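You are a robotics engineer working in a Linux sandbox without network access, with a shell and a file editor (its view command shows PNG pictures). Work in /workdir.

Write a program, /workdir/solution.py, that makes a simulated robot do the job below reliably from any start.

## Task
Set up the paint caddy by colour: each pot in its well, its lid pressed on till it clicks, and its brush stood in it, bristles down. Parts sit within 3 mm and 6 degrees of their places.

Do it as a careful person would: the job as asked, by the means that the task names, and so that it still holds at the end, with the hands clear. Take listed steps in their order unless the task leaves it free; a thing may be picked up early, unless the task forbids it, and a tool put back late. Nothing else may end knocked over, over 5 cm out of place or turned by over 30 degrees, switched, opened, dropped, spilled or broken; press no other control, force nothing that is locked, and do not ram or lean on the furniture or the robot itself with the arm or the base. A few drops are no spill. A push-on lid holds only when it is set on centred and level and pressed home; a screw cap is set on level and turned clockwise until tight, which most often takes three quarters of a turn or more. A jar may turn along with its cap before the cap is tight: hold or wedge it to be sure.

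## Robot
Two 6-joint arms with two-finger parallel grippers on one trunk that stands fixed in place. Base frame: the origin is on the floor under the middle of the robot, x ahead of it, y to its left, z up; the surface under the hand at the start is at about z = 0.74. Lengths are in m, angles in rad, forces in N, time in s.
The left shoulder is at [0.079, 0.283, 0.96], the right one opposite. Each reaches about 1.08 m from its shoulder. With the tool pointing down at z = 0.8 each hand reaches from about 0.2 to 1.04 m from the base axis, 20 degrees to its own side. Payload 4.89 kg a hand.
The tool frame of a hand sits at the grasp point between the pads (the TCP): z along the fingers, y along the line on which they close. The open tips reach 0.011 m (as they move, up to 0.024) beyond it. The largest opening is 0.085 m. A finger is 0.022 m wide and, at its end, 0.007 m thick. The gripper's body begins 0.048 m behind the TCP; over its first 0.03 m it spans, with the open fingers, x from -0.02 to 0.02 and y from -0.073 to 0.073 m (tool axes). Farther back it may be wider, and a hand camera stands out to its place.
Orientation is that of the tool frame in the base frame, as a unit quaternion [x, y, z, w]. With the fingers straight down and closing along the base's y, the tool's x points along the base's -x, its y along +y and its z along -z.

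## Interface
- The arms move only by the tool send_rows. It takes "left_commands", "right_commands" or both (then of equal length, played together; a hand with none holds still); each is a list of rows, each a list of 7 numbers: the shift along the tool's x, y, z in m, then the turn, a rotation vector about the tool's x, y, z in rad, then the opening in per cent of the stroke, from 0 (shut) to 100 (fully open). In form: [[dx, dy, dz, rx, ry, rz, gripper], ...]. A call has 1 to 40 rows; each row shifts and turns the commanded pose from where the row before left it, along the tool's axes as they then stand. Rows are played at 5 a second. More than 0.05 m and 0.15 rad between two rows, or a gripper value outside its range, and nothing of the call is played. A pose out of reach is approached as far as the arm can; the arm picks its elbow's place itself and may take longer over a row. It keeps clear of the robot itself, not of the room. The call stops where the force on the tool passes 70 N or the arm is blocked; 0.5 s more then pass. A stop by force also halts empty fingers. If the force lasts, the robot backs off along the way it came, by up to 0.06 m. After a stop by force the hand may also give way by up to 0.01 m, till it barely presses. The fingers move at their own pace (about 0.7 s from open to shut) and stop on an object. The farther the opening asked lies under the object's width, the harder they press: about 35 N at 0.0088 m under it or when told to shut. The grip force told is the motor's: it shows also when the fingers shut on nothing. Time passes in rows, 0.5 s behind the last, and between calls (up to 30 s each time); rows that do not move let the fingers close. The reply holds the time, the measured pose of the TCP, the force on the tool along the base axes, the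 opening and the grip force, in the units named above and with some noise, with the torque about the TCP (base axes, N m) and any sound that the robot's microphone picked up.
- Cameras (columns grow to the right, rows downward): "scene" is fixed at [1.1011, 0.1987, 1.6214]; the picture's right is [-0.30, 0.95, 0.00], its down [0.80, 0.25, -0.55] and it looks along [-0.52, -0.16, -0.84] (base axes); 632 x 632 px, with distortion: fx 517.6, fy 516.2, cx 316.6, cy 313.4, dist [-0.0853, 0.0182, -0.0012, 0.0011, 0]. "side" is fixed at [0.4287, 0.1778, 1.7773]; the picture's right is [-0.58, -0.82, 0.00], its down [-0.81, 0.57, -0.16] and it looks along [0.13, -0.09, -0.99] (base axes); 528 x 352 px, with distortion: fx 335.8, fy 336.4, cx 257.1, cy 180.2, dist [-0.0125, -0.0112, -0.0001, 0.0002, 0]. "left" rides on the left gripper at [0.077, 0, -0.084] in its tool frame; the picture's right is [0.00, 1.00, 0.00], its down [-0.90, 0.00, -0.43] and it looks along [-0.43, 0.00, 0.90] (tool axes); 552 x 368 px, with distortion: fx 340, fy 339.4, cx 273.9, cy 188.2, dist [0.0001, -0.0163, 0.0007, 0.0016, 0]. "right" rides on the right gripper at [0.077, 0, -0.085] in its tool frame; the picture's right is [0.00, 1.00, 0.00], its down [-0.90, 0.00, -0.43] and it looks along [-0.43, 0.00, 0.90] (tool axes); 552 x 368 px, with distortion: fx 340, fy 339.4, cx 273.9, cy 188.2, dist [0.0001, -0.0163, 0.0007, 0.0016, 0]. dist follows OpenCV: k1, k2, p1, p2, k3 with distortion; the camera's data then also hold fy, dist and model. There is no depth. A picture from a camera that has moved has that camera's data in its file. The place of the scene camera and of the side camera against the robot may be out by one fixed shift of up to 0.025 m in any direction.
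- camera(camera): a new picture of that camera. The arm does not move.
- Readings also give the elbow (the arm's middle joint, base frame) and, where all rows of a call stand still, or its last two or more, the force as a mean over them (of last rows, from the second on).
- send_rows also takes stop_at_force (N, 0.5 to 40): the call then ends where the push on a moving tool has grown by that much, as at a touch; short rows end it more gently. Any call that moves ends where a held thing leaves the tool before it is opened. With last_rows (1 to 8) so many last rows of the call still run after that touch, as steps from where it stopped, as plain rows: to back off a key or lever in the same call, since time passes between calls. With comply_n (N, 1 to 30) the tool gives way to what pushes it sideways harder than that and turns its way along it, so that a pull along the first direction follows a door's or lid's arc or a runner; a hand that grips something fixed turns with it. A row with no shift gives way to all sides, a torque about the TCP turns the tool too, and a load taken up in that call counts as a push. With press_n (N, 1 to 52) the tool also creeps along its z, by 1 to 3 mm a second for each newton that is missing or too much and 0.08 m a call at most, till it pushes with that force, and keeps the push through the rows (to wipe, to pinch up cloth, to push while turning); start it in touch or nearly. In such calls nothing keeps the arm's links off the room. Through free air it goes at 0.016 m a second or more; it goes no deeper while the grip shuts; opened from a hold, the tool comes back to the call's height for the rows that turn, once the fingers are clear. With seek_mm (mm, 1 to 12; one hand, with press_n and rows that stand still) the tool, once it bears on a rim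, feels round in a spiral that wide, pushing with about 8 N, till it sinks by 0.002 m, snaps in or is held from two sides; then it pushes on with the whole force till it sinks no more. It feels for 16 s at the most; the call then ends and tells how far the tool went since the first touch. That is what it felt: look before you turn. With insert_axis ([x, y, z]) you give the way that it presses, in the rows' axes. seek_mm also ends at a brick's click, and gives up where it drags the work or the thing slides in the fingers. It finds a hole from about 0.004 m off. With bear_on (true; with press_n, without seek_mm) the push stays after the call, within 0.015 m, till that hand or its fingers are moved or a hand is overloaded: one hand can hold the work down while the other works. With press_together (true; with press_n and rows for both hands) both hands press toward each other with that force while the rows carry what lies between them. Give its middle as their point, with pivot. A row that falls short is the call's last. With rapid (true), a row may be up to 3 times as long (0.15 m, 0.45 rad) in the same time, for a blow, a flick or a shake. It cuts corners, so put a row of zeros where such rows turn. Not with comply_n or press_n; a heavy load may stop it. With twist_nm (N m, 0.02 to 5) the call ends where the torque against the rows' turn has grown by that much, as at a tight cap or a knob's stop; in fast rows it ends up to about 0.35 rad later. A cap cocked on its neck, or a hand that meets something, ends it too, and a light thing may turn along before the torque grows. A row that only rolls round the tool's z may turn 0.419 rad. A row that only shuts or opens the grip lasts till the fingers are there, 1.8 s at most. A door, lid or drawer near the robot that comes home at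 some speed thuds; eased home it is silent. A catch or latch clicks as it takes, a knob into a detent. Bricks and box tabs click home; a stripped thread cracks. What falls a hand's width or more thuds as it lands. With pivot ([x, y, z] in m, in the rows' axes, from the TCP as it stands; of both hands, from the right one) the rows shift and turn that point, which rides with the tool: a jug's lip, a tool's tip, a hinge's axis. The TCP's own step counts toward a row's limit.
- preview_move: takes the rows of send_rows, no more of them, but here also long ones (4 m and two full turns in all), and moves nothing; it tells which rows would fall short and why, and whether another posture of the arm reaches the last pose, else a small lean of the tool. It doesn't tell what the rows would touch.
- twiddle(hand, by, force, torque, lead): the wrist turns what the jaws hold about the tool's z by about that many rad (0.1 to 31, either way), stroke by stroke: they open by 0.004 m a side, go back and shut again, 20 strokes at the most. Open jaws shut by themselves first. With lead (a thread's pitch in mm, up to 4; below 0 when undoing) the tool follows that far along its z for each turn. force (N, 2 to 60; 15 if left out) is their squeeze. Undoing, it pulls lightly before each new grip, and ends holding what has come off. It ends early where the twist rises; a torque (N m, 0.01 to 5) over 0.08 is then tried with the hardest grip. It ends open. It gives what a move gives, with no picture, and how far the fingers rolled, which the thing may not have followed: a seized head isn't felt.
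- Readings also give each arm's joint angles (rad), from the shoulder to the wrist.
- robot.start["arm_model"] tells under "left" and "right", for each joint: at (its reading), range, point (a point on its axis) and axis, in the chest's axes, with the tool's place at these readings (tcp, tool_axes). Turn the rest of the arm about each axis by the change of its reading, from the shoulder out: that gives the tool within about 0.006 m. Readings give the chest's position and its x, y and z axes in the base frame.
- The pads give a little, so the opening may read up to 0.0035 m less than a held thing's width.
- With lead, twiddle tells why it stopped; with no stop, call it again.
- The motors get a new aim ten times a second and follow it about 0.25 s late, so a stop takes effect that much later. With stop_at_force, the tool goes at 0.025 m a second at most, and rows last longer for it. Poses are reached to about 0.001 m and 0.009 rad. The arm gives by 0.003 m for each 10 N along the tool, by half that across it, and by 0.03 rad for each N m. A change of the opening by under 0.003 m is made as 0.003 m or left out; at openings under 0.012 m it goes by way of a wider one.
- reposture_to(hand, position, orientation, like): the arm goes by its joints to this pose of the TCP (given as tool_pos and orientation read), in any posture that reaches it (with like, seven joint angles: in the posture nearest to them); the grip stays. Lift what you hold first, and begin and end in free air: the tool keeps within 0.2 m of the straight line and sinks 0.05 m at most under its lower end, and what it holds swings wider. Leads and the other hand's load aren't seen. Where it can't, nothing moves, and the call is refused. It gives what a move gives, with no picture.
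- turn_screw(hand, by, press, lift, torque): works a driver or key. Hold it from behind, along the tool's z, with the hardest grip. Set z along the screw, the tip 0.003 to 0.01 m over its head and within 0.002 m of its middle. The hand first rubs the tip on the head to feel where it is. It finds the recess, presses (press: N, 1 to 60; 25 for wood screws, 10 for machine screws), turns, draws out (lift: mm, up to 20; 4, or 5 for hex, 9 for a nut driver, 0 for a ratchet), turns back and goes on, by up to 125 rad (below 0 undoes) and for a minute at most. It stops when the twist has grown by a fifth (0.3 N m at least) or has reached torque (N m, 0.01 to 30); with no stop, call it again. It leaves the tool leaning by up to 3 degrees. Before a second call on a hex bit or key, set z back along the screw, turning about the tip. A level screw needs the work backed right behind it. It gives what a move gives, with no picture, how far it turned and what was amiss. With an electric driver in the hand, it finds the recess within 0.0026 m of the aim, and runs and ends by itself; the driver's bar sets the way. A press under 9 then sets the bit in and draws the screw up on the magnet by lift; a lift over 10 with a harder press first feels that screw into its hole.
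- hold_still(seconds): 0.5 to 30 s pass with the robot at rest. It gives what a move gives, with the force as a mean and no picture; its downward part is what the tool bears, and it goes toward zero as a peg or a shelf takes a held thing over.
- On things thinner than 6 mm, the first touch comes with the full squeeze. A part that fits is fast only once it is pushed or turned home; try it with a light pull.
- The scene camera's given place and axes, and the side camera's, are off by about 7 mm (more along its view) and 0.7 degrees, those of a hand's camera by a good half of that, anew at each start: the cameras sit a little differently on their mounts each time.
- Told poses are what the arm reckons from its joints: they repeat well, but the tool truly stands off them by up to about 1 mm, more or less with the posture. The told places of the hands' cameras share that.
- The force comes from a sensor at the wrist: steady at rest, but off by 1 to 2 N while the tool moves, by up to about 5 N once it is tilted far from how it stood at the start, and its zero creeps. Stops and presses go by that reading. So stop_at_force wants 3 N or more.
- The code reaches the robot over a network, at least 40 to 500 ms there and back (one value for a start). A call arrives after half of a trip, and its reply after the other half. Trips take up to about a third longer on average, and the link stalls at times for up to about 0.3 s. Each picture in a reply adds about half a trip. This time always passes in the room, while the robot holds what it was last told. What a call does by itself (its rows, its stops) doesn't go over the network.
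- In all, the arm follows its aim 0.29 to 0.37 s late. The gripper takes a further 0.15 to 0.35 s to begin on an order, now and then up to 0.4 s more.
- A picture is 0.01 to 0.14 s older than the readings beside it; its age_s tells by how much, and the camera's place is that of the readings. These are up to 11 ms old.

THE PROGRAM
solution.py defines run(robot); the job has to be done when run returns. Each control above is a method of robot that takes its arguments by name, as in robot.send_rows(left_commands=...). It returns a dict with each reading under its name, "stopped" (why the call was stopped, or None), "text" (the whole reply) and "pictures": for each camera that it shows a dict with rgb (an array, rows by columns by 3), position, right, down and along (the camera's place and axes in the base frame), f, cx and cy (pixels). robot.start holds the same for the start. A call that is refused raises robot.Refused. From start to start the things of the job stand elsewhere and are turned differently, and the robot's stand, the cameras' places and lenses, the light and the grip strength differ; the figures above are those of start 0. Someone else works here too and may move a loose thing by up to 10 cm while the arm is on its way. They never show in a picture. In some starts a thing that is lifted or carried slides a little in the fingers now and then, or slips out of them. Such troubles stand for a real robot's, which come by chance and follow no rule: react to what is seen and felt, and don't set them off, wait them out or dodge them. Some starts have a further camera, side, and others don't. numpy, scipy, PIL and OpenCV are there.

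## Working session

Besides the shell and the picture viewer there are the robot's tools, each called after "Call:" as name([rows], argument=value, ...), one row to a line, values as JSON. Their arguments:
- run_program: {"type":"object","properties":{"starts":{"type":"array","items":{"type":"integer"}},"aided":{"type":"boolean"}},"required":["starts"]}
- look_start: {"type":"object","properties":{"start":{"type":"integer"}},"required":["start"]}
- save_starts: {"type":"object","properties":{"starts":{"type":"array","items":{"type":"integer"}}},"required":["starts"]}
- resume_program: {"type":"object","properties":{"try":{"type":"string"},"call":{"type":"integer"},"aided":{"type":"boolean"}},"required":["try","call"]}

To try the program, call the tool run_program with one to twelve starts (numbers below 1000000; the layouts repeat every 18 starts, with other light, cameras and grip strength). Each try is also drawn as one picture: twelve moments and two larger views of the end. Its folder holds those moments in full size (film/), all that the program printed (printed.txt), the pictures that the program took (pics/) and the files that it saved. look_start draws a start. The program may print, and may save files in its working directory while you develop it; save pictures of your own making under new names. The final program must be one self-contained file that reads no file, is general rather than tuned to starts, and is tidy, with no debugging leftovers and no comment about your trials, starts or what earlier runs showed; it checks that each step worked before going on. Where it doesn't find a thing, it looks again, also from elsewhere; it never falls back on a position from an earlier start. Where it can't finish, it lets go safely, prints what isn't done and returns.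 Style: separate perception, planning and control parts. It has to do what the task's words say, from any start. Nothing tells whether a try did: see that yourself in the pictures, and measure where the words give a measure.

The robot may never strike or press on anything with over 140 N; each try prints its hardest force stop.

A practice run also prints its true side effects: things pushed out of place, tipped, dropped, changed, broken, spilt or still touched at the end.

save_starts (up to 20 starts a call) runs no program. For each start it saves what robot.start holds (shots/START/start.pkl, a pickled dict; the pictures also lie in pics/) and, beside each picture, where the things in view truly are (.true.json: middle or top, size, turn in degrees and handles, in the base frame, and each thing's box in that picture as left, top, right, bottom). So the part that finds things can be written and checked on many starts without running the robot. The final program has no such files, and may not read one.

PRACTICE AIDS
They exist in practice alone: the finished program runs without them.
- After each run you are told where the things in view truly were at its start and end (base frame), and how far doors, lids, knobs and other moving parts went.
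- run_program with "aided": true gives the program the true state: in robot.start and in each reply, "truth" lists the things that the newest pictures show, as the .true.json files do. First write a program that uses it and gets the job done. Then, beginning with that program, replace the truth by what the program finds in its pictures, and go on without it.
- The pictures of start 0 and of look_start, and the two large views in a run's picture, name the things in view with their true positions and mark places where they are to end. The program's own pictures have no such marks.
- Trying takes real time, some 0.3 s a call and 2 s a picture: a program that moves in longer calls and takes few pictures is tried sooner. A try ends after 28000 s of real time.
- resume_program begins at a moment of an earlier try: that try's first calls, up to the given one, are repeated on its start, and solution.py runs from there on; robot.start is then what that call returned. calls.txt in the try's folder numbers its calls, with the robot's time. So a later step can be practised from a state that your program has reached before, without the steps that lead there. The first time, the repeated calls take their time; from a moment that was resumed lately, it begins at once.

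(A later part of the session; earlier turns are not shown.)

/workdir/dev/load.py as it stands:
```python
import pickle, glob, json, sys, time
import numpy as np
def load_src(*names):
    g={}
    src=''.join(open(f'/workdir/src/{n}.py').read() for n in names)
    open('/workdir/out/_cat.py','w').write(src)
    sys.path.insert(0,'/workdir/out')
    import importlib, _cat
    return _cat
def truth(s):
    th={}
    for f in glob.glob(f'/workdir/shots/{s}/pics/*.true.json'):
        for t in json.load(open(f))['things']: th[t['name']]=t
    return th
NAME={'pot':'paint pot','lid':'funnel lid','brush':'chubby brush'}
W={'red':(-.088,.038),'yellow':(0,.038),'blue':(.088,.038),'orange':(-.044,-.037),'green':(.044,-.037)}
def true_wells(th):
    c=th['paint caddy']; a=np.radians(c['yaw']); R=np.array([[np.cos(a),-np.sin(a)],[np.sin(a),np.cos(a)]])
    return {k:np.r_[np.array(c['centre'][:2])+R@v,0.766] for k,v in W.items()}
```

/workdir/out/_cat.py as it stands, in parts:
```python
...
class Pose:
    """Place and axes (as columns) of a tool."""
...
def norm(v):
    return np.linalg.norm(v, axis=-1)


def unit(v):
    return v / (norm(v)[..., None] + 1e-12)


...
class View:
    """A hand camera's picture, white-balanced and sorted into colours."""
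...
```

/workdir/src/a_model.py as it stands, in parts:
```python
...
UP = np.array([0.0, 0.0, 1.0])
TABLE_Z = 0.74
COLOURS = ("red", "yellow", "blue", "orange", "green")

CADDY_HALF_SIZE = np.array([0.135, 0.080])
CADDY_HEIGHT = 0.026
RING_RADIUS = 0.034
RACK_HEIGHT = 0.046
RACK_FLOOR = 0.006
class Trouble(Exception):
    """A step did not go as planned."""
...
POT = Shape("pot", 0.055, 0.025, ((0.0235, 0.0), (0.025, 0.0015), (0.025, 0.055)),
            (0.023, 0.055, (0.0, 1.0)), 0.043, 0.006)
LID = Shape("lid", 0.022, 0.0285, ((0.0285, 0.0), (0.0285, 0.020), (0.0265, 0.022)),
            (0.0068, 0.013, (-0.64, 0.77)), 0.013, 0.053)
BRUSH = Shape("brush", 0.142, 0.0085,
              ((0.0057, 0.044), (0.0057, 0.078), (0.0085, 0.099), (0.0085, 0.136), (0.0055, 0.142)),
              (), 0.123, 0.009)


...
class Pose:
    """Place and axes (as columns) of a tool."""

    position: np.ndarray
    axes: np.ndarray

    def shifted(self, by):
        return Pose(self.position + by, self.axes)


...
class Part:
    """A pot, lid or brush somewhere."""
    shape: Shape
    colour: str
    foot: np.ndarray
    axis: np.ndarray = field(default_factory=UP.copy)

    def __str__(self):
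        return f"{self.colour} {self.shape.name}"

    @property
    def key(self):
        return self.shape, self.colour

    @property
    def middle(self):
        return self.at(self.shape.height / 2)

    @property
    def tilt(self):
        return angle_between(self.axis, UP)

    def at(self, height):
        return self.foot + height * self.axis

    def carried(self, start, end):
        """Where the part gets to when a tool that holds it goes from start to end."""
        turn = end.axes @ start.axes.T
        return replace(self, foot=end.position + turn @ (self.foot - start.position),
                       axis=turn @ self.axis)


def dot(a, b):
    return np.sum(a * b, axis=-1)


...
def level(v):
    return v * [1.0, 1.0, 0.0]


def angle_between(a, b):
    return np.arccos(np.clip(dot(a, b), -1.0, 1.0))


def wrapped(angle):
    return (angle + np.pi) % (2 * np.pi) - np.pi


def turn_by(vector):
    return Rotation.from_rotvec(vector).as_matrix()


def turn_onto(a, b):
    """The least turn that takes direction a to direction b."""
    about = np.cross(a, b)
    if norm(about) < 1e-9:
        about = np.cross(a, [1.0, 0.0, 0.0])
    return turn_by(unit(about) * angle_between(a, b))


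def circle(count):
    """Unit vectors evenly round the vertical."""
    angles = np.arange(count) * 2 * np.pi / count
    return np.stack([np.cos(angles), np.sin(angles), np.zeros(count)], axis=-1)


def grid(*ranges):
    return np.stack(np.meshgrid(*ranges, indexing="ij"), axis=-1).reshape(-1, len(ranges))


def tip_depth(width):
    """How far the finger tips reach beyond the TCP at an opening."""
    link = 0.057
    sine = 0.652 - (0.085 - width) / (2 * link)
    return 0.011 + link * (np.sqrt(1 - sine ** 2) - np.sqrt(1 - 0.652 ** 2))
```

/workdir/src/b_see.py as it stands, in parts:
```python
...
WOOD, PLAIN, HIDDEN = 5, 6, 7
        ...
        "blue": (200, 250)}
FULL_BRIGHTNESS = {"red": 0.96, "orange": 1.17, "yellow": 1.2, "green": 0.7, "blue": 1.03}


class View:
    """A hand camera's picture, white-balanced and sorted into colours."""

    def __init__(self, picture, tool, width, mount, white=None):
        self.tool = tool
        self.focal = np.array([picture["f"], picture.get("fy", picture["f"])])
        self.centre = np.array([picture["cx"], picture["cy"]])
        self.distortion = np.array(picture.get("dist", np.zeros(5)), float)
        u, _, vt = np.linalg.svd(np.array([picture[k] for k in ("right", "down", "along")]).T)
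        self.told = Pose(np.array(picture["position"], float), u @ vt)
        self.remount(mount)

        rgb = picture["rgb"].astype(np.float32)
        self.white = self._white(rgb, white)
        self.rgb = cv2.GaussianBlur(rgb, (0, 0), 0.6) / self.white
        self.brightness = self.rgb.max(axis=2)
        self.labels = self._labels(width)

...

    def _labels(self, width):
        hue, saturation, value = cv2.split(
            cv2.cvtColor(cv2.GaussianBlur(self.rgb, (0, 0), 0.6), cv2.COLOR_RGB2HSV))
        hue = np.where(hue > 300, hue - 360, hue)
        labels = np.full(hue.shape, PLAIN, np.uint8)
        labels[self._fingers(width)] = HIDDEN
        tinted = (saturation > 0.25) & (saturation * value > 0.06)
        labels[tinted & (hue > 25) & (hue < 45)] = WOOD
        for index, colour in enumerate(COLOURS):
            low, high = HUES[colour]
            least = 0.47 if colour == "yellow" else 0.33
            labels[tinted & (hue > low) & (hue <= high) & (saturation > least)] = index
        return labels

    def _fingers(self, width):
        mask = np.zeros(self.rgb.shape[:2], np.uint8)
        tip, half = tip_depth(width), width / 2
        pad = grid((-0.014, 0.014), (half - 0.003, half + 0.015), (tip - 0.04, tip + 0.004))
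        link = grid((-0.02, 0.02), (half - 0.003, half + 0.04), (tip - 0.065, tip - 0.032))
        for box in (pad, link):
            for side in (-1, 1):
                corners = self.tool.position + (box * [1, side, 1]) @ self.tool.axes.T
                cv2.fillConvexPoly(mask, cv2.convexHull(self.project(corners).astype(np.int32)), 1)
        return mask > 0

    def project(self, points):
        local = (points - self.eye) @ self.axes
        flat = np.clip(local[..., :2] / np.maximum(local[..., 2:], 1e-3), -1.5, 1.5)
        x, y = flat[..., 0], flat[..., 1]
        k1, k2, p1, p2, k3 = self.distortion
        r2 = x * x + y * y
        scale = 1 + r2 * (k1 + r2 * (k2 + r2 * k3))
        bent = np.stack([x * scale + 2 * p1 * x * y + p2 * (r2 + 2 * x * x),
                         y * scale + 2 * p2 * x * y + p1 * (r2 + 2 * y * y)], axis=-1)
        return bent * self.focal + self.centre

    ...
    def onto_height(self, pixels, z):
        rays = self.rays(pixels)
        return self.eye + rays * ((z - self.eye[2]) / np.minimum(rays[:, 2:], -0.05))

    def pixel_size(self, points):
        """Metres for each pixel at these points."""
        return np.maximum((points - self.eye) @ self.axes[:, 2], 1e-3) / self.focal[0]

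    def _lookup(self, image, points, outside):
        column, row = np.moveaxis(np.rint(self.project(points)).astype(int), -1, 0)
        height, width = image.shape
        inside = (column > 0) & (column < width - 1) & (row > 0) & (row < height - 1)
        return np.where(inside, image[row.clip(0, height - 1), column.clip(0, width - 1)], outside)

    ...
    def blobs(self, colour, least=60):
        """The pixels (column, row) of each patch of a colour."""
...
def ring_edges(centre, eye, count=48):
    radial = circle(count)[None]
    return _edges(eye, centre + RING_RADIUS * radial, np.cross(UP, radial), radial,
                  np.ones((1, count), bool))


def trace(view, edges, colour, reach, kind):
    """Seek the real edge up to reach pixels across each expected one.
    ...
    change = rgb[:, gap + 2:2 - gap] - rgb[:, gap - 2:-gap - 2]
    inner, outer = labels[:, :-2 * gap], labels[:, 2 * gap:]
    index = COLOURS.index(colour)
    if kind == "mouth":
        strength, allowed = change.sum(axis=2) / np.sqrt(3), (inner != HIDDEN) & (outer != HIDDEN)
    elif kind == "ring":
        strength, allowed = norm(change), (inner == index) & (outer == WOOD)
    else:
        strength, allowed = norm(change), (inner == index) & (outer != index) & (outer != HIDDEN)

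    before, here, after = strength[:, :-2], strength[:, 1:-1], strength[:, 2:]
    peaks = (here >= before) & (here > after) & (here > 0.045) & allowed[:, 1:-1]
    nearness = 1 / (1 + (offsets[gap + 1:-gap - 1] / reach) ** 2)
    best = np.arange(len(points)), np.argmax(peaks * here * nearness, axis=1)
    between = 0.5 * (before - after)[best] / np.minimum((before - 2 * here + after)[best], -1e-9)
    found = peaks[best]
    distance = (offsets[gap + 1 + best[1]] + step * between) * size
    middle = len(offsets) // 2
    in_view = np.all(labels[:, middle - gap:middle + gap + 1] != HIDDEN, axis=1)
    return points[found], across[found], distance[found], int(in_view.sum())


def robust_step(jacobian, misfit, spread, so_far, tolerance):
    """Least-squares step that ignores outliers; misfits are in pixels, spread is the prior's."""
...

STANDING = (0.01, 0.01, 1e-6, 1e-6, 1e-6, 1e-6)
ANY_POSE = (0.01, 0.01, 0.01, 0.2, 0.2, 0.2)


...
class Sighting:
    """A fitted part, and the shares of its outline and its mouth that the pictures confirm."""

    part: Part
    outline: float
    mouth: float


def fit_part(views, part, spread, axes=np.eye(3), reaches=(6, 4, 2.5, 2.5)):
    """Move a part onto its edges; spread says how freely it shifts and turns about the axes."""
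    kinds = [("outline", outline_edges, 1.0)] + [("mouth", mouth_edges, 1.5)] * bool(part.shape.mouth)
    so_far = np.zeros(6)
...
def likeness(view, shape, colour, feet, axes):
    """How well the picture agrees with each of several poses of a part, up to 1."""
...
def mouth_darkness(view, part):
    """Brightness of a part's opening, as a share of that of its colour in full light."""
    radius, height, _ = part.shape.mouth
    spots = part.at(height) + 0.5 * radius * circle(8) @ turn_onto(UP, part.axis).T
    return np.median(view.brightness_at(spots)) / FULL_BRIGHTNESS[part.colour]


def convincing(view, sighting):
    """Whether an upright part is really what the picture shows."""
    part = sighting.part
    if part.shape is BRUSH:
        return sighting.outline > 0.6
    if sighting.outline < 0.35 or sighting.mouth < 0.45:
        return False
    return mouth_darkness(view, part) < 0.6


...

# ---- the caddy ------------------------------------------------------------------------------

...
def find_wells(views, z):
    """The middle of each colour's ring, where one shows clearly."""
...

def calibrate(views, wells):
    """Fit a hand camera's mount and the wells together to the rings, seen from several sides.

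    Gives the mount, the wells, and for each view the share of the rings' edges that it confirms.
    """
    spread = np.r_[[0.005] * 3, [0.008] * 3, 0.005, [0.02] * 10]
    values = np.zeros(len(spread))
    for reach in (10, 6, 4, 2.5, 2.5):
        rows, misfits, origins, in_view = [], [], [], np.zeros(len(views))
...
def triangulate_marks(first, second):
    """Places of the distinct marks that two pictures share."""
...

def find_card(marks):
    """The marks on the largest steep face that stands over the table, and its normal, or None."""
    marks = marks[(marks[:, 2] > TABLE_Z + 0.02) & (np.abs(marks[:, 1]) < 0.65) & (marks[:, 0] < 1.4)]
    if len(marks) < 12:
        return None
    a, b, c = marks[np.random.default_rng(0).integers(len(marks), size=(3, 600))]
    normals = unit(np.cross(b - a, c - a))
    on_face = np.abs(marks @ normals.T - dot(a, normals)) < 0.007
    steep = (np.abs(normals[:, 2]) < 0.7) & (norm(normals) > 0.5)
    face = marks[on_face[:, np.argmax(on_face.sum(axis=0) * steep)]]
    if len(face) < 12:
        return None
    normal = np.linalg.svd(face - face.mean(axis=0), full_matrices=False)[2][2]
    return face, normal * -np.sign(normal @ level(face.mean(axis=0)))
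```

```bash
cd /workdir; python - <<'EOF'
s=open('src/a_model.py').read()
s=s.replace("((0.0057, 0.044), (0.0057, 0.078), (0.0085, 0.099), (0.0085, 0.136), (0.0055, 0.142))","((0.0058, 0.047), (0.0058, 0.078), (0.0083, 0.100), (0.0083, 0.136), (0.0058, 0.142))")
s=s.replace("(0.0068, 0.013,","(0.007, 0.013,").replace("(0.0285, 0.020), (0.0265, 0.022)","(0.0284, 0.0198), (0.0262, 0.022)")
open('src/a_model.py','w').write(s)
EOF
cd dev; python t7.py | head -7;  python t5.py | tail -18
```

```text
{'caddy': 11, 'potlid': 5, 'brush': 4, 'fingers': 6}
red brush [ 1.98 -1.99 -0.87] [-0.86  0.34] 0.48 0.0
yellow brush [ 1.21 -1.46 -0.32] [-0.5  -0.18] 0.93 0.0
blue brush [ 2.52 -1.59 -1.05] [-1.13  0.09] 0.54 0.0
orange brush [ 1.99 -2.97 -0.31] [-0.52  0.36] 0.89 0.0
green brush [ 1.21 -1.3  -0.39] [-0.77 -0.17] 0.74 0.0
[('o', 48, 'side', 0.03, 91), ('o', 48, 'end', -0.21, 56), ('o', 54, 'side', -0.09, 20), ('o', 60, 'side', -0.12, 44), ('o', 66, 'side', -0.1, 24), ('o', 72, 'side', -0.14, 25), ('o', 78, 'side', 0.07, 83), ('o', 84, 'side', 0.02, 25), ('o', 90, 'side', 0.04, 24), ('o', 96, 'side', 0.01, 49), ('o', 102, 'side', -0.08, 70), ('o', 108, 'side', -0.2, 34), ('o', 114, 'side', -0.12, 74), ('o', 120, 'side', -0.12, 39), ('o', 126, 'side', -0.16, 40), ('o', 132, 'side', 0.01, 80), ('o', 138, 'side', 0.01, 143), ('o', 138, 'end', -0.22, 62), ('o', 144, 'end', -0.03, 80)]
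[ 0.06 -1.06 -2.52 -3.77 -1.57  1.68  0.   -0.    0.  ]
004 blue paint pot err [ 0.87 -1.67  0.34] in tool [-0.58 -1.1  11.26] axis [-0.32 -0.11] true tilt 0 0.26 1.0
004 blue paint pot err [ 0.91 -1.65  1.48] in tool [-0.2  -0.98 10.72] axis [-0.33 -0.09] true tilt 0 0.26 0.98
004 blue paint pot err [ 1.39 -1.64  1.27] in tool [-0.18 -0.78 11.13] axis [-0.35 -0.16] true tilt 0 0.42 1.0
004 blue paint pot err [ 1.17 -1.17  1.16] in tool [-0.4  -1.22 11.15] axis [-0.25 -0.19] true tilt 0 0.38 0.98
004 yellow funnel lid err [ 1.39 -1.08  1.01] in tool [-0.94 -0.98 10.49] axis [-1.45 -0.02] true tilt 0 0.74 1.0
004 yellow funnel lid err [ 0.86 -1.45  1.32] in tool [-0.94 -1.15  9.98] axis [-0.46  0.13] true tilt 0 0.88 0.62
004 yellow funnel lid err [ 0.78 -1.44  0.83] in tool [-1.25 -0.84 10.17] axis [-0.95  0.14] true tilt 0 0.86 1.0
004 yellow funnel lid err [ 0.77 -1.99  1.29] in tool [-0.87 -1.01 10.11] axis [0.13 0.08] true tilt 1 0.8 1.0
004 yellow funnel lid err [ 0.91 -1.13  1.64] in tool [-0.31 -1.25  7.05] axis [ 3.84 -0.86] true tilt 7 0.53 0.98
004 blue chubby brush err [ 2.24 -0.88 -0.64] in tool [-1.83 -0.47 12.44] axis [-0.1  -0.32] true tilt 1 0.3 0.0
004 blue chubby brush err [ 0.77 -1.48  1.82] in tool [ 0.7  -0.82  9.69] axis [-0.97 -0.18] true tilt 0 0.91 0.0
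004 blue chubby brush err [ 2.5  -1.59 -0.01] in tool [-1.51 -0.69 11.91] axis [-0.23 -0.13] true tilt 0 0.58 0.0
004 blue chubby brush err [-4.31 -0.83  5.79] in tool [ 5.47 -0.22  6.01] axis [-0.73 -0.  ] true tilt 0 0.12 0.0
005 yellow funnel lid err [ 1.4  -1.53  1.17] in tool [-1.54 -0.91  9.73] axis [4.29 0.44] true tilt 5 0.8 1.0
005 yellow funnel lid err [ 0.92 -1.7   1.93] in tool [-1.61 -0.68  9.89] axis [8.3  0.63] true tilt 9 0.79 1.0
005 yellow funnel lid err [ 1.16 -1.82  0.68] in tool [-1.94 -0.8  10.75] axis [8.66 0.64] true tilt 10 0.78 1.0
005 yellow funnel lid err [ 1.41 -1.41  1.1 ] in tool [-0.29 -1.18  5.9 ] axis [-0.72  0.06] true tilt 0 0.83 1.0
```

```bash
cd /workdir/dev; cat > t8.py <<'EOF'
from load import *
import cv2
S=load_src('a_model','b_see')
PAL=np.array([[255,0,0],[255,255,0],[0,0,255],[255,140,0],[0,200,0],[150,110,70],[200,200,200],[40,40,40]],np.uint8)
log=pickle.load(open('/workdir/runs/003_start0/log.pkl','rb'))
white=None; ims=[]
for tag,r in log:
    if tag.startswith('cam right'):
        v=S.View(r['pictures']['right'],S.Pose(*r['pose']),r.get('width',0.085),np.zeros(6),white); white=v.white
        if 'brush' in tag: ims.append(np.hstack([(v.rgb*170).clip(0,255).astype(np.uint8),PAL[v.labels]]))
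im=np.vstack(ims[:2])
cv2.imwrite('../out/m.png',cv2.resize(im,None,fx=1.5,fy=1.5,interpolation=cv2.INTER_NEAREST)[...,::-1])
EOF
python t8.py
```

```text
(no output)
```

View /workdir/out/m.png

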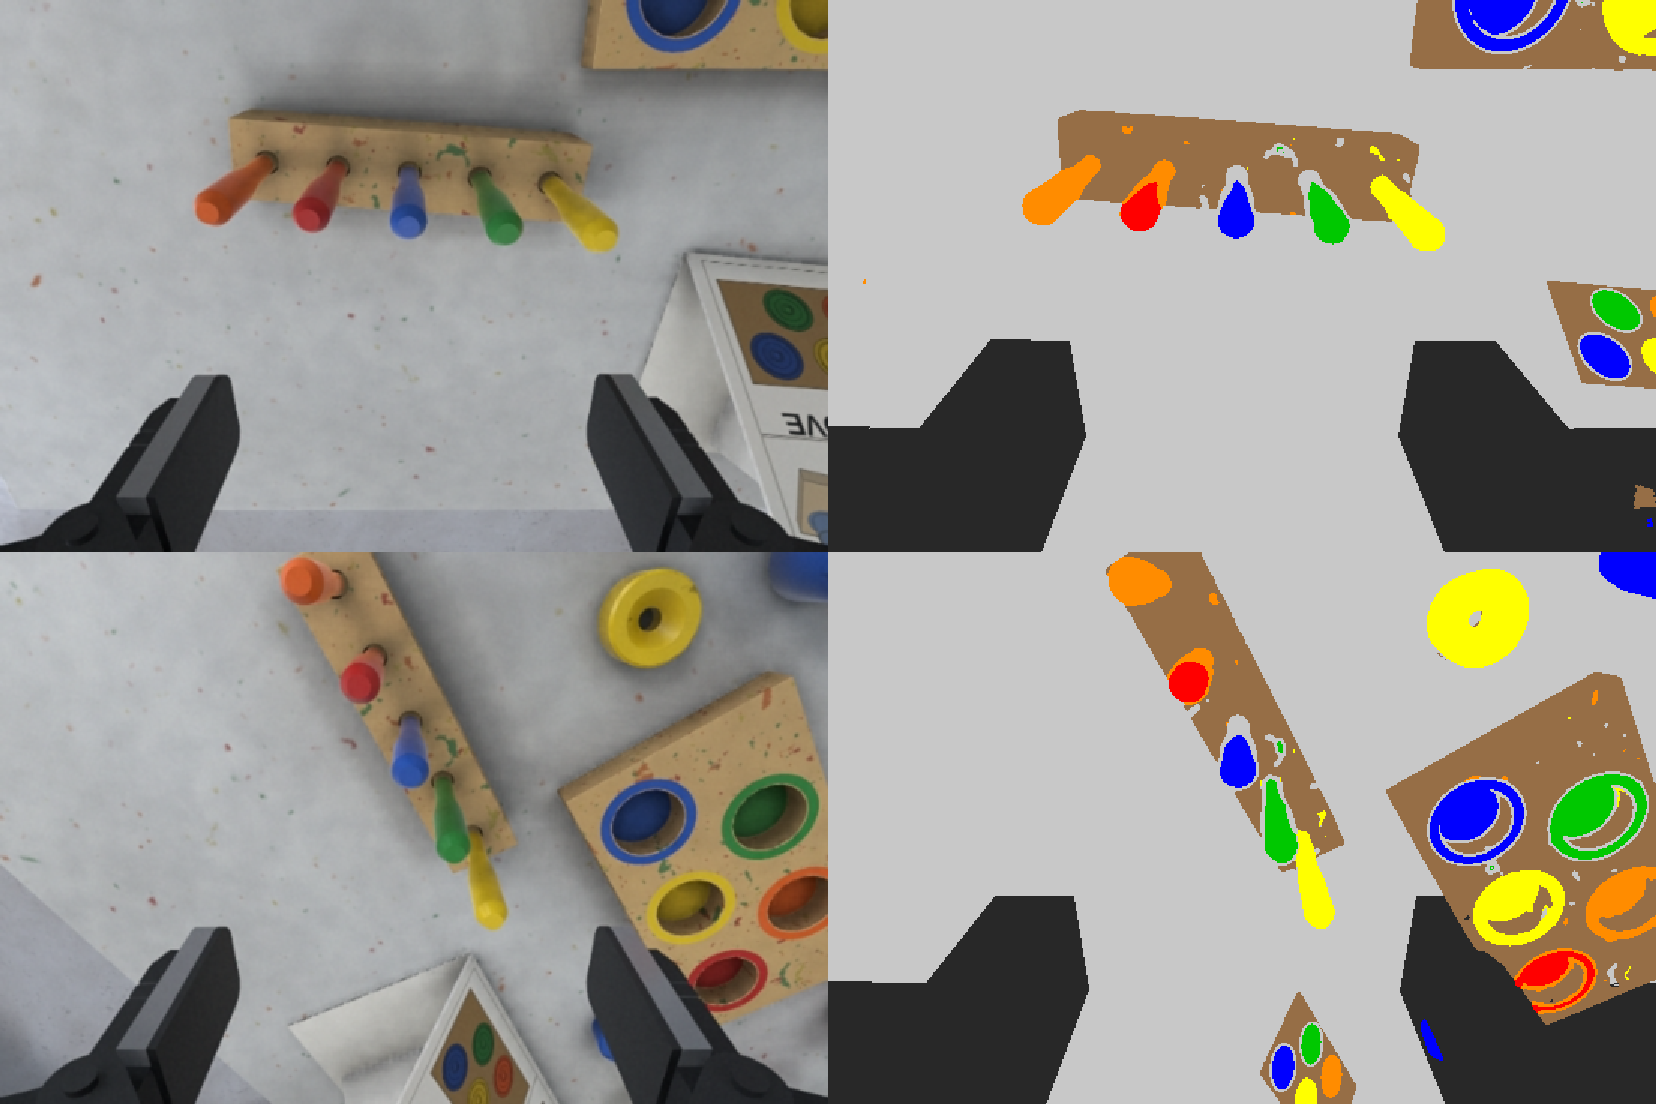

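```bash
cd /workdir; python - <<'EOF'
s=open('src/b_see.py').read()
s=s.replace('''FULL_BRIGHTNESS = {"red": 0.96, "orange": 1.17, "yellow": 1.2, "green": 0.7, "blue": 1.03}
''','''PAINT = {"red": (0.96, 0.19, 0.19), "orange": (1.17, 0.42, 0.16), "yellow": (1.2, 0.98, 0.2),
         "green": (0.24, 0.7, 0.28), "blue": (0.22, 0.43, 1.03)}
''')
s=s.replace("FULL_BRIGHTNESS[part.colour]","max(PAINT[part.colour])")
s=s.replace('''        strength, allowed = norm(change), (inner == index) & (outer != index) & (outer != HIDDEN)
''','''        off_colour = norm(unit(rgb) - unit(np.array(PAINT[colour])))
        fades = off_colour[:, 2 * gap:] - off_colour[:, :-2 * gap] > 0.06
        strength = norm(change)
        allowed = fades & (inner != HIDDEN) & (outer != index) & (outer != HIDDEN)
''')
open('src/b_see.py','w').write(s)
EOF
cd dev; python t7.py | cut -c1-300;  python t5.py | tail -17; python t3.py
```

```text
{'caddy': 11, 'potlid': 5, 'brush': 4, 'fingers': 6}
red brush [ 1.24 -1.82 -0.55] [-0.32  0.24] 0.89 0.0
yellow brush [ 1.22 -1.45 -0.29] [-0.51 -0.2 ] 0.94 0.0
blue brush [ 1.58 -1.64 -0.57] [-0.34  0.14] 0.96 0.0
orange brush [ 1.92 -2.94 -0.32] [-0.43  0.32] 0.85 0.0
green brush [ 0.94 -1.41 -0.39] [-0.49 -0.05] 0.91 0.0
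[('o', 48, 'side', 0.08, 183), ('o', 48, 'end', -0.36, 64), ('o', 54, 'side', -0.12, 38), ('o', 60, 'side', -0.17, 77), ('o', 66, 'side', -0.15, 39), ('o', 72, 'side', -0.15, 37), ('o', 78, 'side', 0.05, 124), ('o', 84, 'side', -0.02, 35), ('o', 90, 'side', 0.01, 35), ('o', 96, 'side', -0.02, 72), (
red lid [ 1.52 -2.39  0.7 ] [-0.41  0.79] 0.98 0.96
yellow lid [ 1.55 -1.39  0.73] [-0.89  0.28] 0.97 1.0
orange lid [ 1.11 -2.24  0.44] [-0.01  1.58] 0.98 1.01
[('m', 13, 'side', -0.01, 218), ('m', 13, 'end', 0.06, 350), ('o', 0, 'side', 0.01, 139), ('o', 0, 'end', -0.0, 141), ('o', 2, 'side', -0.55, 24), ('o', 7, 'side', -0.51, 24), ('o', 12, 'side', -0.25, 23), ('o', 17, 'side', -0.02, 23), ('o', 20, 'side', 0.06, 99), ('o', 20, 'end', -0.0, 175), ('o', 
blue pot [ 0.6  -1.78  1.07] [ 0.09 -0.25] 0.83 0.85
[('m', 55, 'side', -0.0, 137), ('m', 55, 'end', -0.02, 68), ('o', 1, 'side', -0.16, 22), ('o', 2, 'side', -0.07, 21), ('o', 55, 'side', 0.03, 80), ('o', 55, 'end', 0.0, 58)]
004 blue paint pot err [ 0.79 -1.68  0.41] in tool [-0.51 -1.11 11.19] axis [-0.28 -0.1 ] true tilt 0 0.52 0.98
004 blue paint pot err [ 1.01 -1.66  1.42] in tool [-0.27 -0.98 10.78] axis [-0.43 -0.08] true tilt 0 0.78 1.0
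004 blue paint pot err [ 1.4  -1.63  1.27] in tool [-0.18 -0.78 11.13] axis [-0.35 -0.16] true tilt 0 0.42 1.0
004 blue paint pot err [ 1.31 -1.17  1.06] in tool [-0.51 -1.22 11.24] axis [-0.38 -0.19] true tilt 0 0.59 0.98
004 yellow funnel lid err [ 1.38 -1.08  1.02] in tool [-0.93 -0.98 10.48] axis [-1.42 -0.01] true tilt 0 0.86 1.0
004 yellow funnel lid err [ 0.86 -1.45  1.32] in tool [-0.94 -1.15  9.98] axis [-0.46  0.13] true tilt 0 0.88 0.62
004 yellow funnel lid err [ 0.81 -1.44  0.8 ] in tool [-1.27 -0.84 10.2 ] axis [-0.98  0.14] true tilt 0 0.8 1.0
004 yellow funnel lid err [ 0.76 -1.99  1.29] in tool [-0.87 -1.01 10.1 ] axis [0.13 0.08] true tilt 1 0.8 1.0
004 yellow funnel lid err [ 0.9  -1.13  1.66] in tool [-0.3  -1.25  7.04] axis [ 3.9  -0.87] true tilt 7 0.57 0.98
004 blue chubby brush err [ 1.48 -1.07  0.57] in tool [-0.61 -0.73 11.24] axis [-0.61 -0.39] true tilt 1 0.97 0.0
004 blue chubby brush err [ 0.73 -1.48  1.86] in tool [ 0.74 -0.83  9.65] axis [-0.98 -0.19] true tilt 0 0.97 0.0
004 blue chubby brush err [ 2.5  -1.59  0.02] in tool [-1.62 -0.73 11.87] axis [-0.11 -0.18] true tilt 0 0.97 0.0
004 blue chubby brush err [-3.23 -1.88 11.1 ] in tool [ 9.05 -1.44  0.98] axis [-5.87 -0.18] true tilt 0 0.89 0.0
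005 yellow funnel lid err [ 1.4  -1.53  1.17] in tool [-1.55 -0.92  9.73] axis [4.27 0.44] true tilt 5 0.8 1.0
005 yellow funnel lid err [ 0.92 -1.7   1.93] in tool [-1.61 -0.68  9.89] axis [8.3  0.63] true tilt 9 0.79 1.0
005 yellow funnel lid err [ 1.16 -1.82  0.68] in tool [-1.94 -0.8  10.75] axis [8.66 0.64] true tilt 10 0.78 1.0
005 yellow funnel lid err [ 1.41 -1.41  1.11] in tool [-0.29 -1.17  5.9 ] axis [-0.72  0.06] true tilt 0 0.83 1.0
('brush', np.False_) 277
[[  0.4    0.42   0.44   0.5    0.55   0.64   0.83]
 [ -0.25   0.17   0.28   0.36   0.45   0.55   0.77]
 [ -0.25   0.17   0.28   0.36   0.45   0.55   0.77]
 [  0.03   0.19   0.3    0.36   0.42   0.52   0.74]
 [  0.     0.     0.     0.     0.     0.     0.  ]
 [  0.     0.     0.     0.     0.     0.     0.  ]
 [ 40.7  144.55 289.47 383.71 549.39 646.63 715.56]]
('brush', np.True_) 95
[[ 0.42  0.49  0.72  0.94  1.    1.    1.  ]
 [ 0.29  0.44  0.66  0.89  1.    1.    1.  ]
 [ 0.29  0.44  0.66  0.89  1.    1.    1.  ]
 [ 0.61  0.75  0.89  0.94  0.99  1.    1.1 ]
 [ 0.    0.    0.    0.    0.    0.    0.  ]
 [ 0.    0.    0.    0.    0.    0.    0.  ]
 [ 0.49  1.04  2.49  4.49  7.47 11.39 14.8 ]]
('lid', np.False_) 295
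[[  0.4    0.41   0.42   0.47   0.59   0.74   0.9 ]
 [  0.09   0.21   0.33   0.41   0.48   0.62   0.8 ]
 [  0.09   0.21   0.33   0.41   0.48   0.62   0.8 ]
 [  0.05   0.1    0.29   0.42   0.56   0.71   1.23]
 [  0.     0.     0.23   0.33   0.5    0.66   0.92]
 [  0.     0.14   0.24   0.37   0.53   0.66   0.88]
 [102.56 164.42 257.13 389.77 514.08 647.65 853.2 ]]
('lid', np.True_) 117
[[ 0.42  0.69  0.9   1.    1.    1.    1.  ]
 [ 0.58  0.77  1.    1.    1.    1.    1.  ]
 [ 0.58  0.77  1.    1.    1.    1.    1.  ]
 [ 0.76  0.86  0.95  0.98  1.    1.    1.03]
 [ 0.3   0.71  0.9   1.    1.    1.    1.03]
 [ 0.    0.17  0.24  0.28  0.31  0.37  0.44]
 [ 0.54  1.72  3.07  4.14  5.96 11.85 15.06]]
('pot', np.False_) 229
[[  0.4    0.41   0.44   0.47   0.51   0.59   0.63]
 [  0.01   0.11   0.34   0.4    0.48   0.57   0.65]
 [  0.01   0.11   0.34   0.4    0.48   0.57   0.65]
 [  0.05   0.09   0.35   0.44   0.61   0.79   1.  ]
 [  0.02   0.19   0.31   0.35   0.44   1.     1.3 ]
 [  0.     0.38   0.49   0.62   0.82   0.96   1.07]
 [ 94.19 140.6  234.34 343.4  498.42 594.41 653.08]]
('pot', np.True_) 102
[[ 0.51  0.66  0.71  0.77  0.87  1.    1.  ]
 [ 0.46  0.65  0.71  0.8   0.87  1.    1.  ]
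 [ 0.46  0.65  0.71  0.8   0.87  1.    1.  ]
 [ 0.18  0.38  0.51  0.61  0.73  0.85  0.93]
 [ 0.6   0.8   0.98  1.    1.    1.    1.08]
 [ 0.    0.19  0.23  0.28  0.33  0.37  0.43]
 [ 0.39  1.14  2.71  3.85  5.4   7.62 13.05]]
```

```bash
cd /workdir; python - <<'EOF'
s=open('src/a_model.py').read()
s=s.replace('''(), 0.123, 0.009)
''','''(), 0.121, 0.009)
STACK = (POT, LID, BRUSH)
''').replace("(0.007, 0.013, (-0.64, 0.77)), 0.013, 0.053)","(0.007, 0.013, (-0.64, 0.77)), 0.0145, 0.053)")
s=s.replace('''    """Place and axes (as columns) of a tool."""

    position: np.ndarray
    axes: np.ndarray

    def shifted(self, by):
        return Pose(self.position + by, self.axes)
''','''    """Place and axes (as columns) of a tool, or arrays of them."""

    position: np.ndarray
    axes: np.ndarray

    def __getitem__(self, index):
        return Pose(self.position[index], self.axes[index])

    def shifted(self, by):
        position = self.position + by
        return Pose(position, np.broadcast_to(self.axes, position.shape + (3,)))

    def turned(self, turn, about):
        return Pose(about + turn @ (self.position - about), turn @ self.axes)

    def to_base(self, points):
        return self.position[..., None, :] + points @ np.swapaxes(self.axes, -1, -2)

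    def to_tool(self, points):
        return (points - self.position[..., None, :]) @ self.axes


@dataclass(frozen=True, eq=False)
class Solid:
    """A box, or a cylinder along its third axis."""

    centre: np.ndarray
    axes: np.ndarray
    half_size: tuple
    cylinder: bool = False

    def distance(self, points):
        local = np.abs((points - self.centre) @ self.axes)
        if self.cylinder:
            local = np.stack([norm(local[..., :2]), local[..., 2]], axis=-1)
        beyond = local - self.half_size
        return norm(np.maximum(beyond, 0)) + np.minimum(beyond.max(axis=-1), 0)
''')
s=s.replace('''    def at(self, height):
''','''    @property
    def solid(self):
        return Solid(self.middle, turn_onto(UP, self.axis),
                     (self.shape.radius, self.shape.height / 2), cylinder=True)

    def at(self, height):
''')
s=s.replace('''def turn_by(vector):
    return Rotation.from_rotvec(vector).as_matrix()
''','''def turn_by(vector):
    return Rotation.from_rotvec(vector).as_matrix()


def vector_of(turn):
    return Rotation.from_matrix(turn).as_rotvec()
''')
s=s.replace('''def tip_depth(width):''','''def block_round(points, half_size, height):
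    """A box on the table, centred on some points and lying along them."""
    spread = level(points - points.mean(axis=0))
    along = np.linalg.svd(spread)[2][0]
    axes = np.column_stack([along, np.cross(UP, along), UP])
    local = points @ axes
    centre = level(axes @ (local.min(axis=0) + local.max(axis=0)) / 2)
    return Solid(centre + (TABLE_Z + height / 2) * UP, axes, (*half_size, height / 2))


def tip_depth(width):''')
s=s.replace('''CADDY_HALF_SIZE = np.array([0.135, 0.080])''','''CADDY_HALF_SIZE = (0.135, 0.080)''').replace('''RACK_HEIGHT = 0.046''','''RACK_HALF_SIZE = (0.112, 0.021)
RACK_HEIGHT = 0.046''')
open('src/a_model.py','w').write(s)

s=open('src/b_see.py').read()
s=s.replace('''        self.tool = tool
        self.focal''','''        self.tool, self.width = tool, width
        self.focal''')
s=s.replace("self.labels = self._labels(width)","self.labels = self._labels()").replace("def _labels(self, width):","def _labels(self):").replace("labels[self._fingers(width)] = HIDDEN","labels[self._cover(finger_corners(self.tool, self.width))] = HIDDEN")
old=s[s.index('    def _fingers('):s.index('    def project(')]
s=s.replace(old,'''    def _cover(self, bodies):
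        """The pixels that some convex bodies cover."""
        mask = np.zeros(self.brightness.shape, np.uint8)
        for corners in bodies:
            cv2.fillConvexPoly(mask, cv2.convexHull(self.project(corners).astype(np.int32)), 1)
        return mask > 0

    def hide(self, part):
        self.labels[self._cover([part_corners(part)])] = HIDDEN

    def share_in_sight(self, poses, points, width, held):
        """The share of some points that this camera would see from each of several tool poses.

        held is what the fingers hold, placed as if the tool stood where it did for this picture.
        """
        bodies = finger_corners(self.tool, width) + ([part_corners(held)] if held else [])
        clear = ~self._cover(bodies)
        return self._lookup(clear, self.tool.to_base(poses.to_tool(points)), False).mean(axis=-1)

''')
s=s.replace('''class View:
''','''def finger_corners(tool, width):
    tip, half = tip_depth(width), width / 2
    pad = grid((-0.014, 0.014), (half - 0.003, half + 0.015), (tip - 0.04, tip + 0.004))
    link = grid((-0.02, 0.02), (half - 0.003, half + 0.04), (tip - 0.065, tip - 0.032))
    return [tool.to_base(box * [1, side, 1]) for box in (pad, link) for side in (-1, 1)]


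def part_corners(part):
    rim = (part.shape.radius + 0.001) * circle(16) @ turn_onto(UP, part.axis).T
    return np.vstack([part.foot + rim, part.at(part.shape.height) + rim])


class View:
''')
s=s.replace('''    found = peaks[best]
    distance = (offsets[gap + 1 + best[1]] + step * between) * size
    middle = len(offsets) // 2
    in_view = np.all(labels[:, middle - gap:middle + gap + 1] != HIDDEN, axis=1)
''','''    distance = (offsets[gap + 1 + best[1]] + step * between) * size
    middle = len(offsets) // 2
    in_view = np.all(labels[:, middle - gap:middle + gap + 1] != HIDDEN, axis=1)
    found = peaks[best] & in_view
''')
old=s[s.index('def convincing('):s.index('# ---- the caddy')]
s=s.replace(old,'''def convincing(view, sighting, stacked=False):
    """Whether the picture really shows the part; stacked, it partly merges with its own colour."""
    part = sighting.part
    least = {POT: 0.15, LID: 0.75, BRUSH: 0.7}[part.shape] * (0.45 if stacked else 1)
    if sighting.outline < least:
        return False
    return part.shape is BRUSH or (sighting.mouth > 0.68 and mouth_darkness(view, part) < 0.52)


def find_upright(view, shape, colour, z, near=None, stacked=False):
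    """Sightings of an upright part with its foot at height z, the best first."""
    found = []
    sighted_at = z + (shape.mouth[1] if shape.mouth else shape.grip_height)
    cell = 0.002 if shape is BRUSH else 0.003
    for pixels in view.blobs(colour):
        places = view.onto_height(pixels[::max(1, len(pixels) // 3000)], sighted_at)[:, :2]
        if near is not None:
            places = places[norm(places - near[:2]) < FARTHEST_SHIFT]
        places = np.unique(np.rint(places / cell), axis=0) * cell
        if not 12 < len(places) < 5000:
            continue
        feet = np.c_[places, np.full(len(places), z)]
        score = likeness(view, shape, colour, feet, np.tile(UP, (len(feet), 1)))
        if score.max() > (0.3 if stacked else 0.4 if shape is BRUSH else 0.55):
            sighting = fit_part([view], Part(shape, colour, feet[score.argmax()]), STANDING)
            if convincing(view, sighting, stacked):
                found.append(sighting)
    return sorted(found, key=lambda sighting: -sighting.score)


def find_held(view, expected):
    """The part between the pads, which may have slid or pivoted there, or None."""
    shape, tool = expected.shape, view.tool
    pivot = expected.at(shape.grip_height)
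    options = grid(np.arange(-0.012, 0.013, 0.002), np.arange(-0.012, 0.025, 0.002),
                   np.arange(-0.6, 0.61, 0.03 if shape is BRUSH else 0.1))
    axes = turn_by(options[:, 2:] * tool.axes[:, 1]) @ expected.axis
    feet = pivot + options[:, :2] @ tool.axes[:, ::2].T - shape.grip_height * axes
    score = likeness(view, shape, expected.colour, feet, axes)
    best = np.argmax(score - norm(options * (6, 3, 0.15)))
    free = fit_part([view], replace(expected, foot=feet[best], axis=axes[best]), IN_GRIP, tool.axes)
    if angle_between(free.part.axis, expected.axis) < 0.04:
        foot = free.part.at(shape.grip_height) - shape.grip_height * expected.axis
        free = fit_part([view], replace(expected, foot=foot), SLIDING, tool.axes, (2.5, 2.5))
    return free.part if free.score > (0.5 if shape is BRUSH else 0.9) else None


''')
s=s.replace('''STANDING = (0.01, 0.01, 1e-6, 1e-6, 1e-6, 1e-6)
ANY_POSE = (0.01, 0.01, 0.01, 0.2, 0.2, 0.2)
''','''FARTHEST_SHIFT = 0.14

# How freely a fit may shift a part along three axes and turn it about them.
STANDING = (0.01, 0.01, 1e-6, 1e-6, 1e-6, 1e-6)
SLIDING = (0.003, 0.003, 0.01, 0.003, 1e-6, 1e-6)
IN_GRIP = (0.003, 0.003, 0.01, 0.003, 0.2, 1e-6)
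ANY_POSE = (0.01, 0.01, 0.01, 0.2, 0.2, 0.2)
''')
s=s.replace('''    outline: float
    mouth: float
''','''    outline: float
    mouth: float

    @property
    def score(self):
        return self.outline + self.mouth
''')
s=s.replace('''def calibrate(views, wells):''','''def fit_ring(view, centre, colour):
    """The exact middle of a ring that lies near centre, or None."""
    for reach in (8, 4, 2.5):
        points, across, distance, _ = trace(view, ring_edges(centre, view.eye), colour, reach, "ring")
        size = view.pixel_size(points)
        step, left = robust_step(across[:, :2] / size[:, None], distance / size, (0.01, 0.01),
                                 np.zeros(2), 0.4 * reach)
        centre = centre + np.r_[step, 0]
    return centre if np.sum(np.abs(left) < 1.5) > 28 else None


def move_rigidly(wells, seen):
    """All wells moved along with the ones that were seen, or None if those disagree."""
    old, new = (np.array([source[colour] for colour in seen]) for source in (wells, seen))
    a, b = level(old - old.mean(axis=0)), level(new - new.mean(axis=0))
    turn = turn_by(np.arctan2(np.cross(a, b)[:, 2].sum(), dot(a, b).sum() + 1e-9) * UP)
    if norm(a @ turn.T - b).max() > 0.004:
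        return None
    shift = level(new.mean(axis=0) - turn @ old.mean(axis=0))
    return {colour: turn @ well + shift for colour, well in wells.items()}


def calibrate(views, wells):''')
old=s[s.index('def find_card('):]
s=s.replace(old,'''def find_card(marks):
    """A box whose face is the largest steep one that looks toward the robot, or None."""
    marks = marks[(marks[:, 2] > TABLE_Z + 0.02) & (np.abs(marks[:, 1]) < 0.65) & (marks[:, 0] < 1.4)]
    if len(marks) < 12:
        return None
    a, b, c = marks[np.random.default_rng(0).integers(len(marks), size=(3, 2000))]
    normals = unit(np.cross(b - a, c - a))
    normals *= -np.sign(normals[:, :1])
    on_face = np.abs(marks @ normals.T - dot(a, normals)) < 0.007
    steep = (normals[:, 0] < -0.6) & (normals[:, 2] > -0.1)
    face = marks[on_face[:, np.argmax(on_face.sum(axis=0) * steep)]]
    if len(face) < 12:
        return None
    normal = np.linalg.svd(face - face.mean(axis=0), full_matrices=False)[2][2]
    normal *= -np.sign(normal[0])
    across = unit(np.cross(UP, normal))
    axes = np.column_stack([across, np.cross(normal, across), normal])
    low, high = np.percentile(face @ axes, (1, 99), axis=0)
    front = face.mean(axis=0) @ normal + 0.003
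    low, high = np.r_[low[:2] - (0.025, 0.1), front - 0.2], np.r_[high[:2] + (0.025, 0.1), front]
    return Solid(axes @ (low + high) / 2, axes, tuple((high - low) / 2))


# ---- what stands where ----------------------------------------------------------------------

class Scene:
    """What is known of the things on the table."""

    def __init__(self):
        self.loose = {}
        self.placed = set()
        self.wells = {}
        self.rack = self.card = None

    @property
    def caddy(self):
        return block_round(np.array(list(self.wells.values())), CADDY_HALF_SIZE, CADDY_HEIGHT)

    def goal(self, shape, colour):
        return Part(shape, colour, level(self.wells[colour]) + (TABLE_Z + shape.seat) * UP)

    def top_shape(self, colour):
        """The uppermost part that is in place in a well, or None."""
        return next((shape for shape in STACK[::-1] if (shape, colour) in self.placed), None)

    def fixtures(self):
        caddy = self.caddy if len(self.wells) == len(COLOURS) else None
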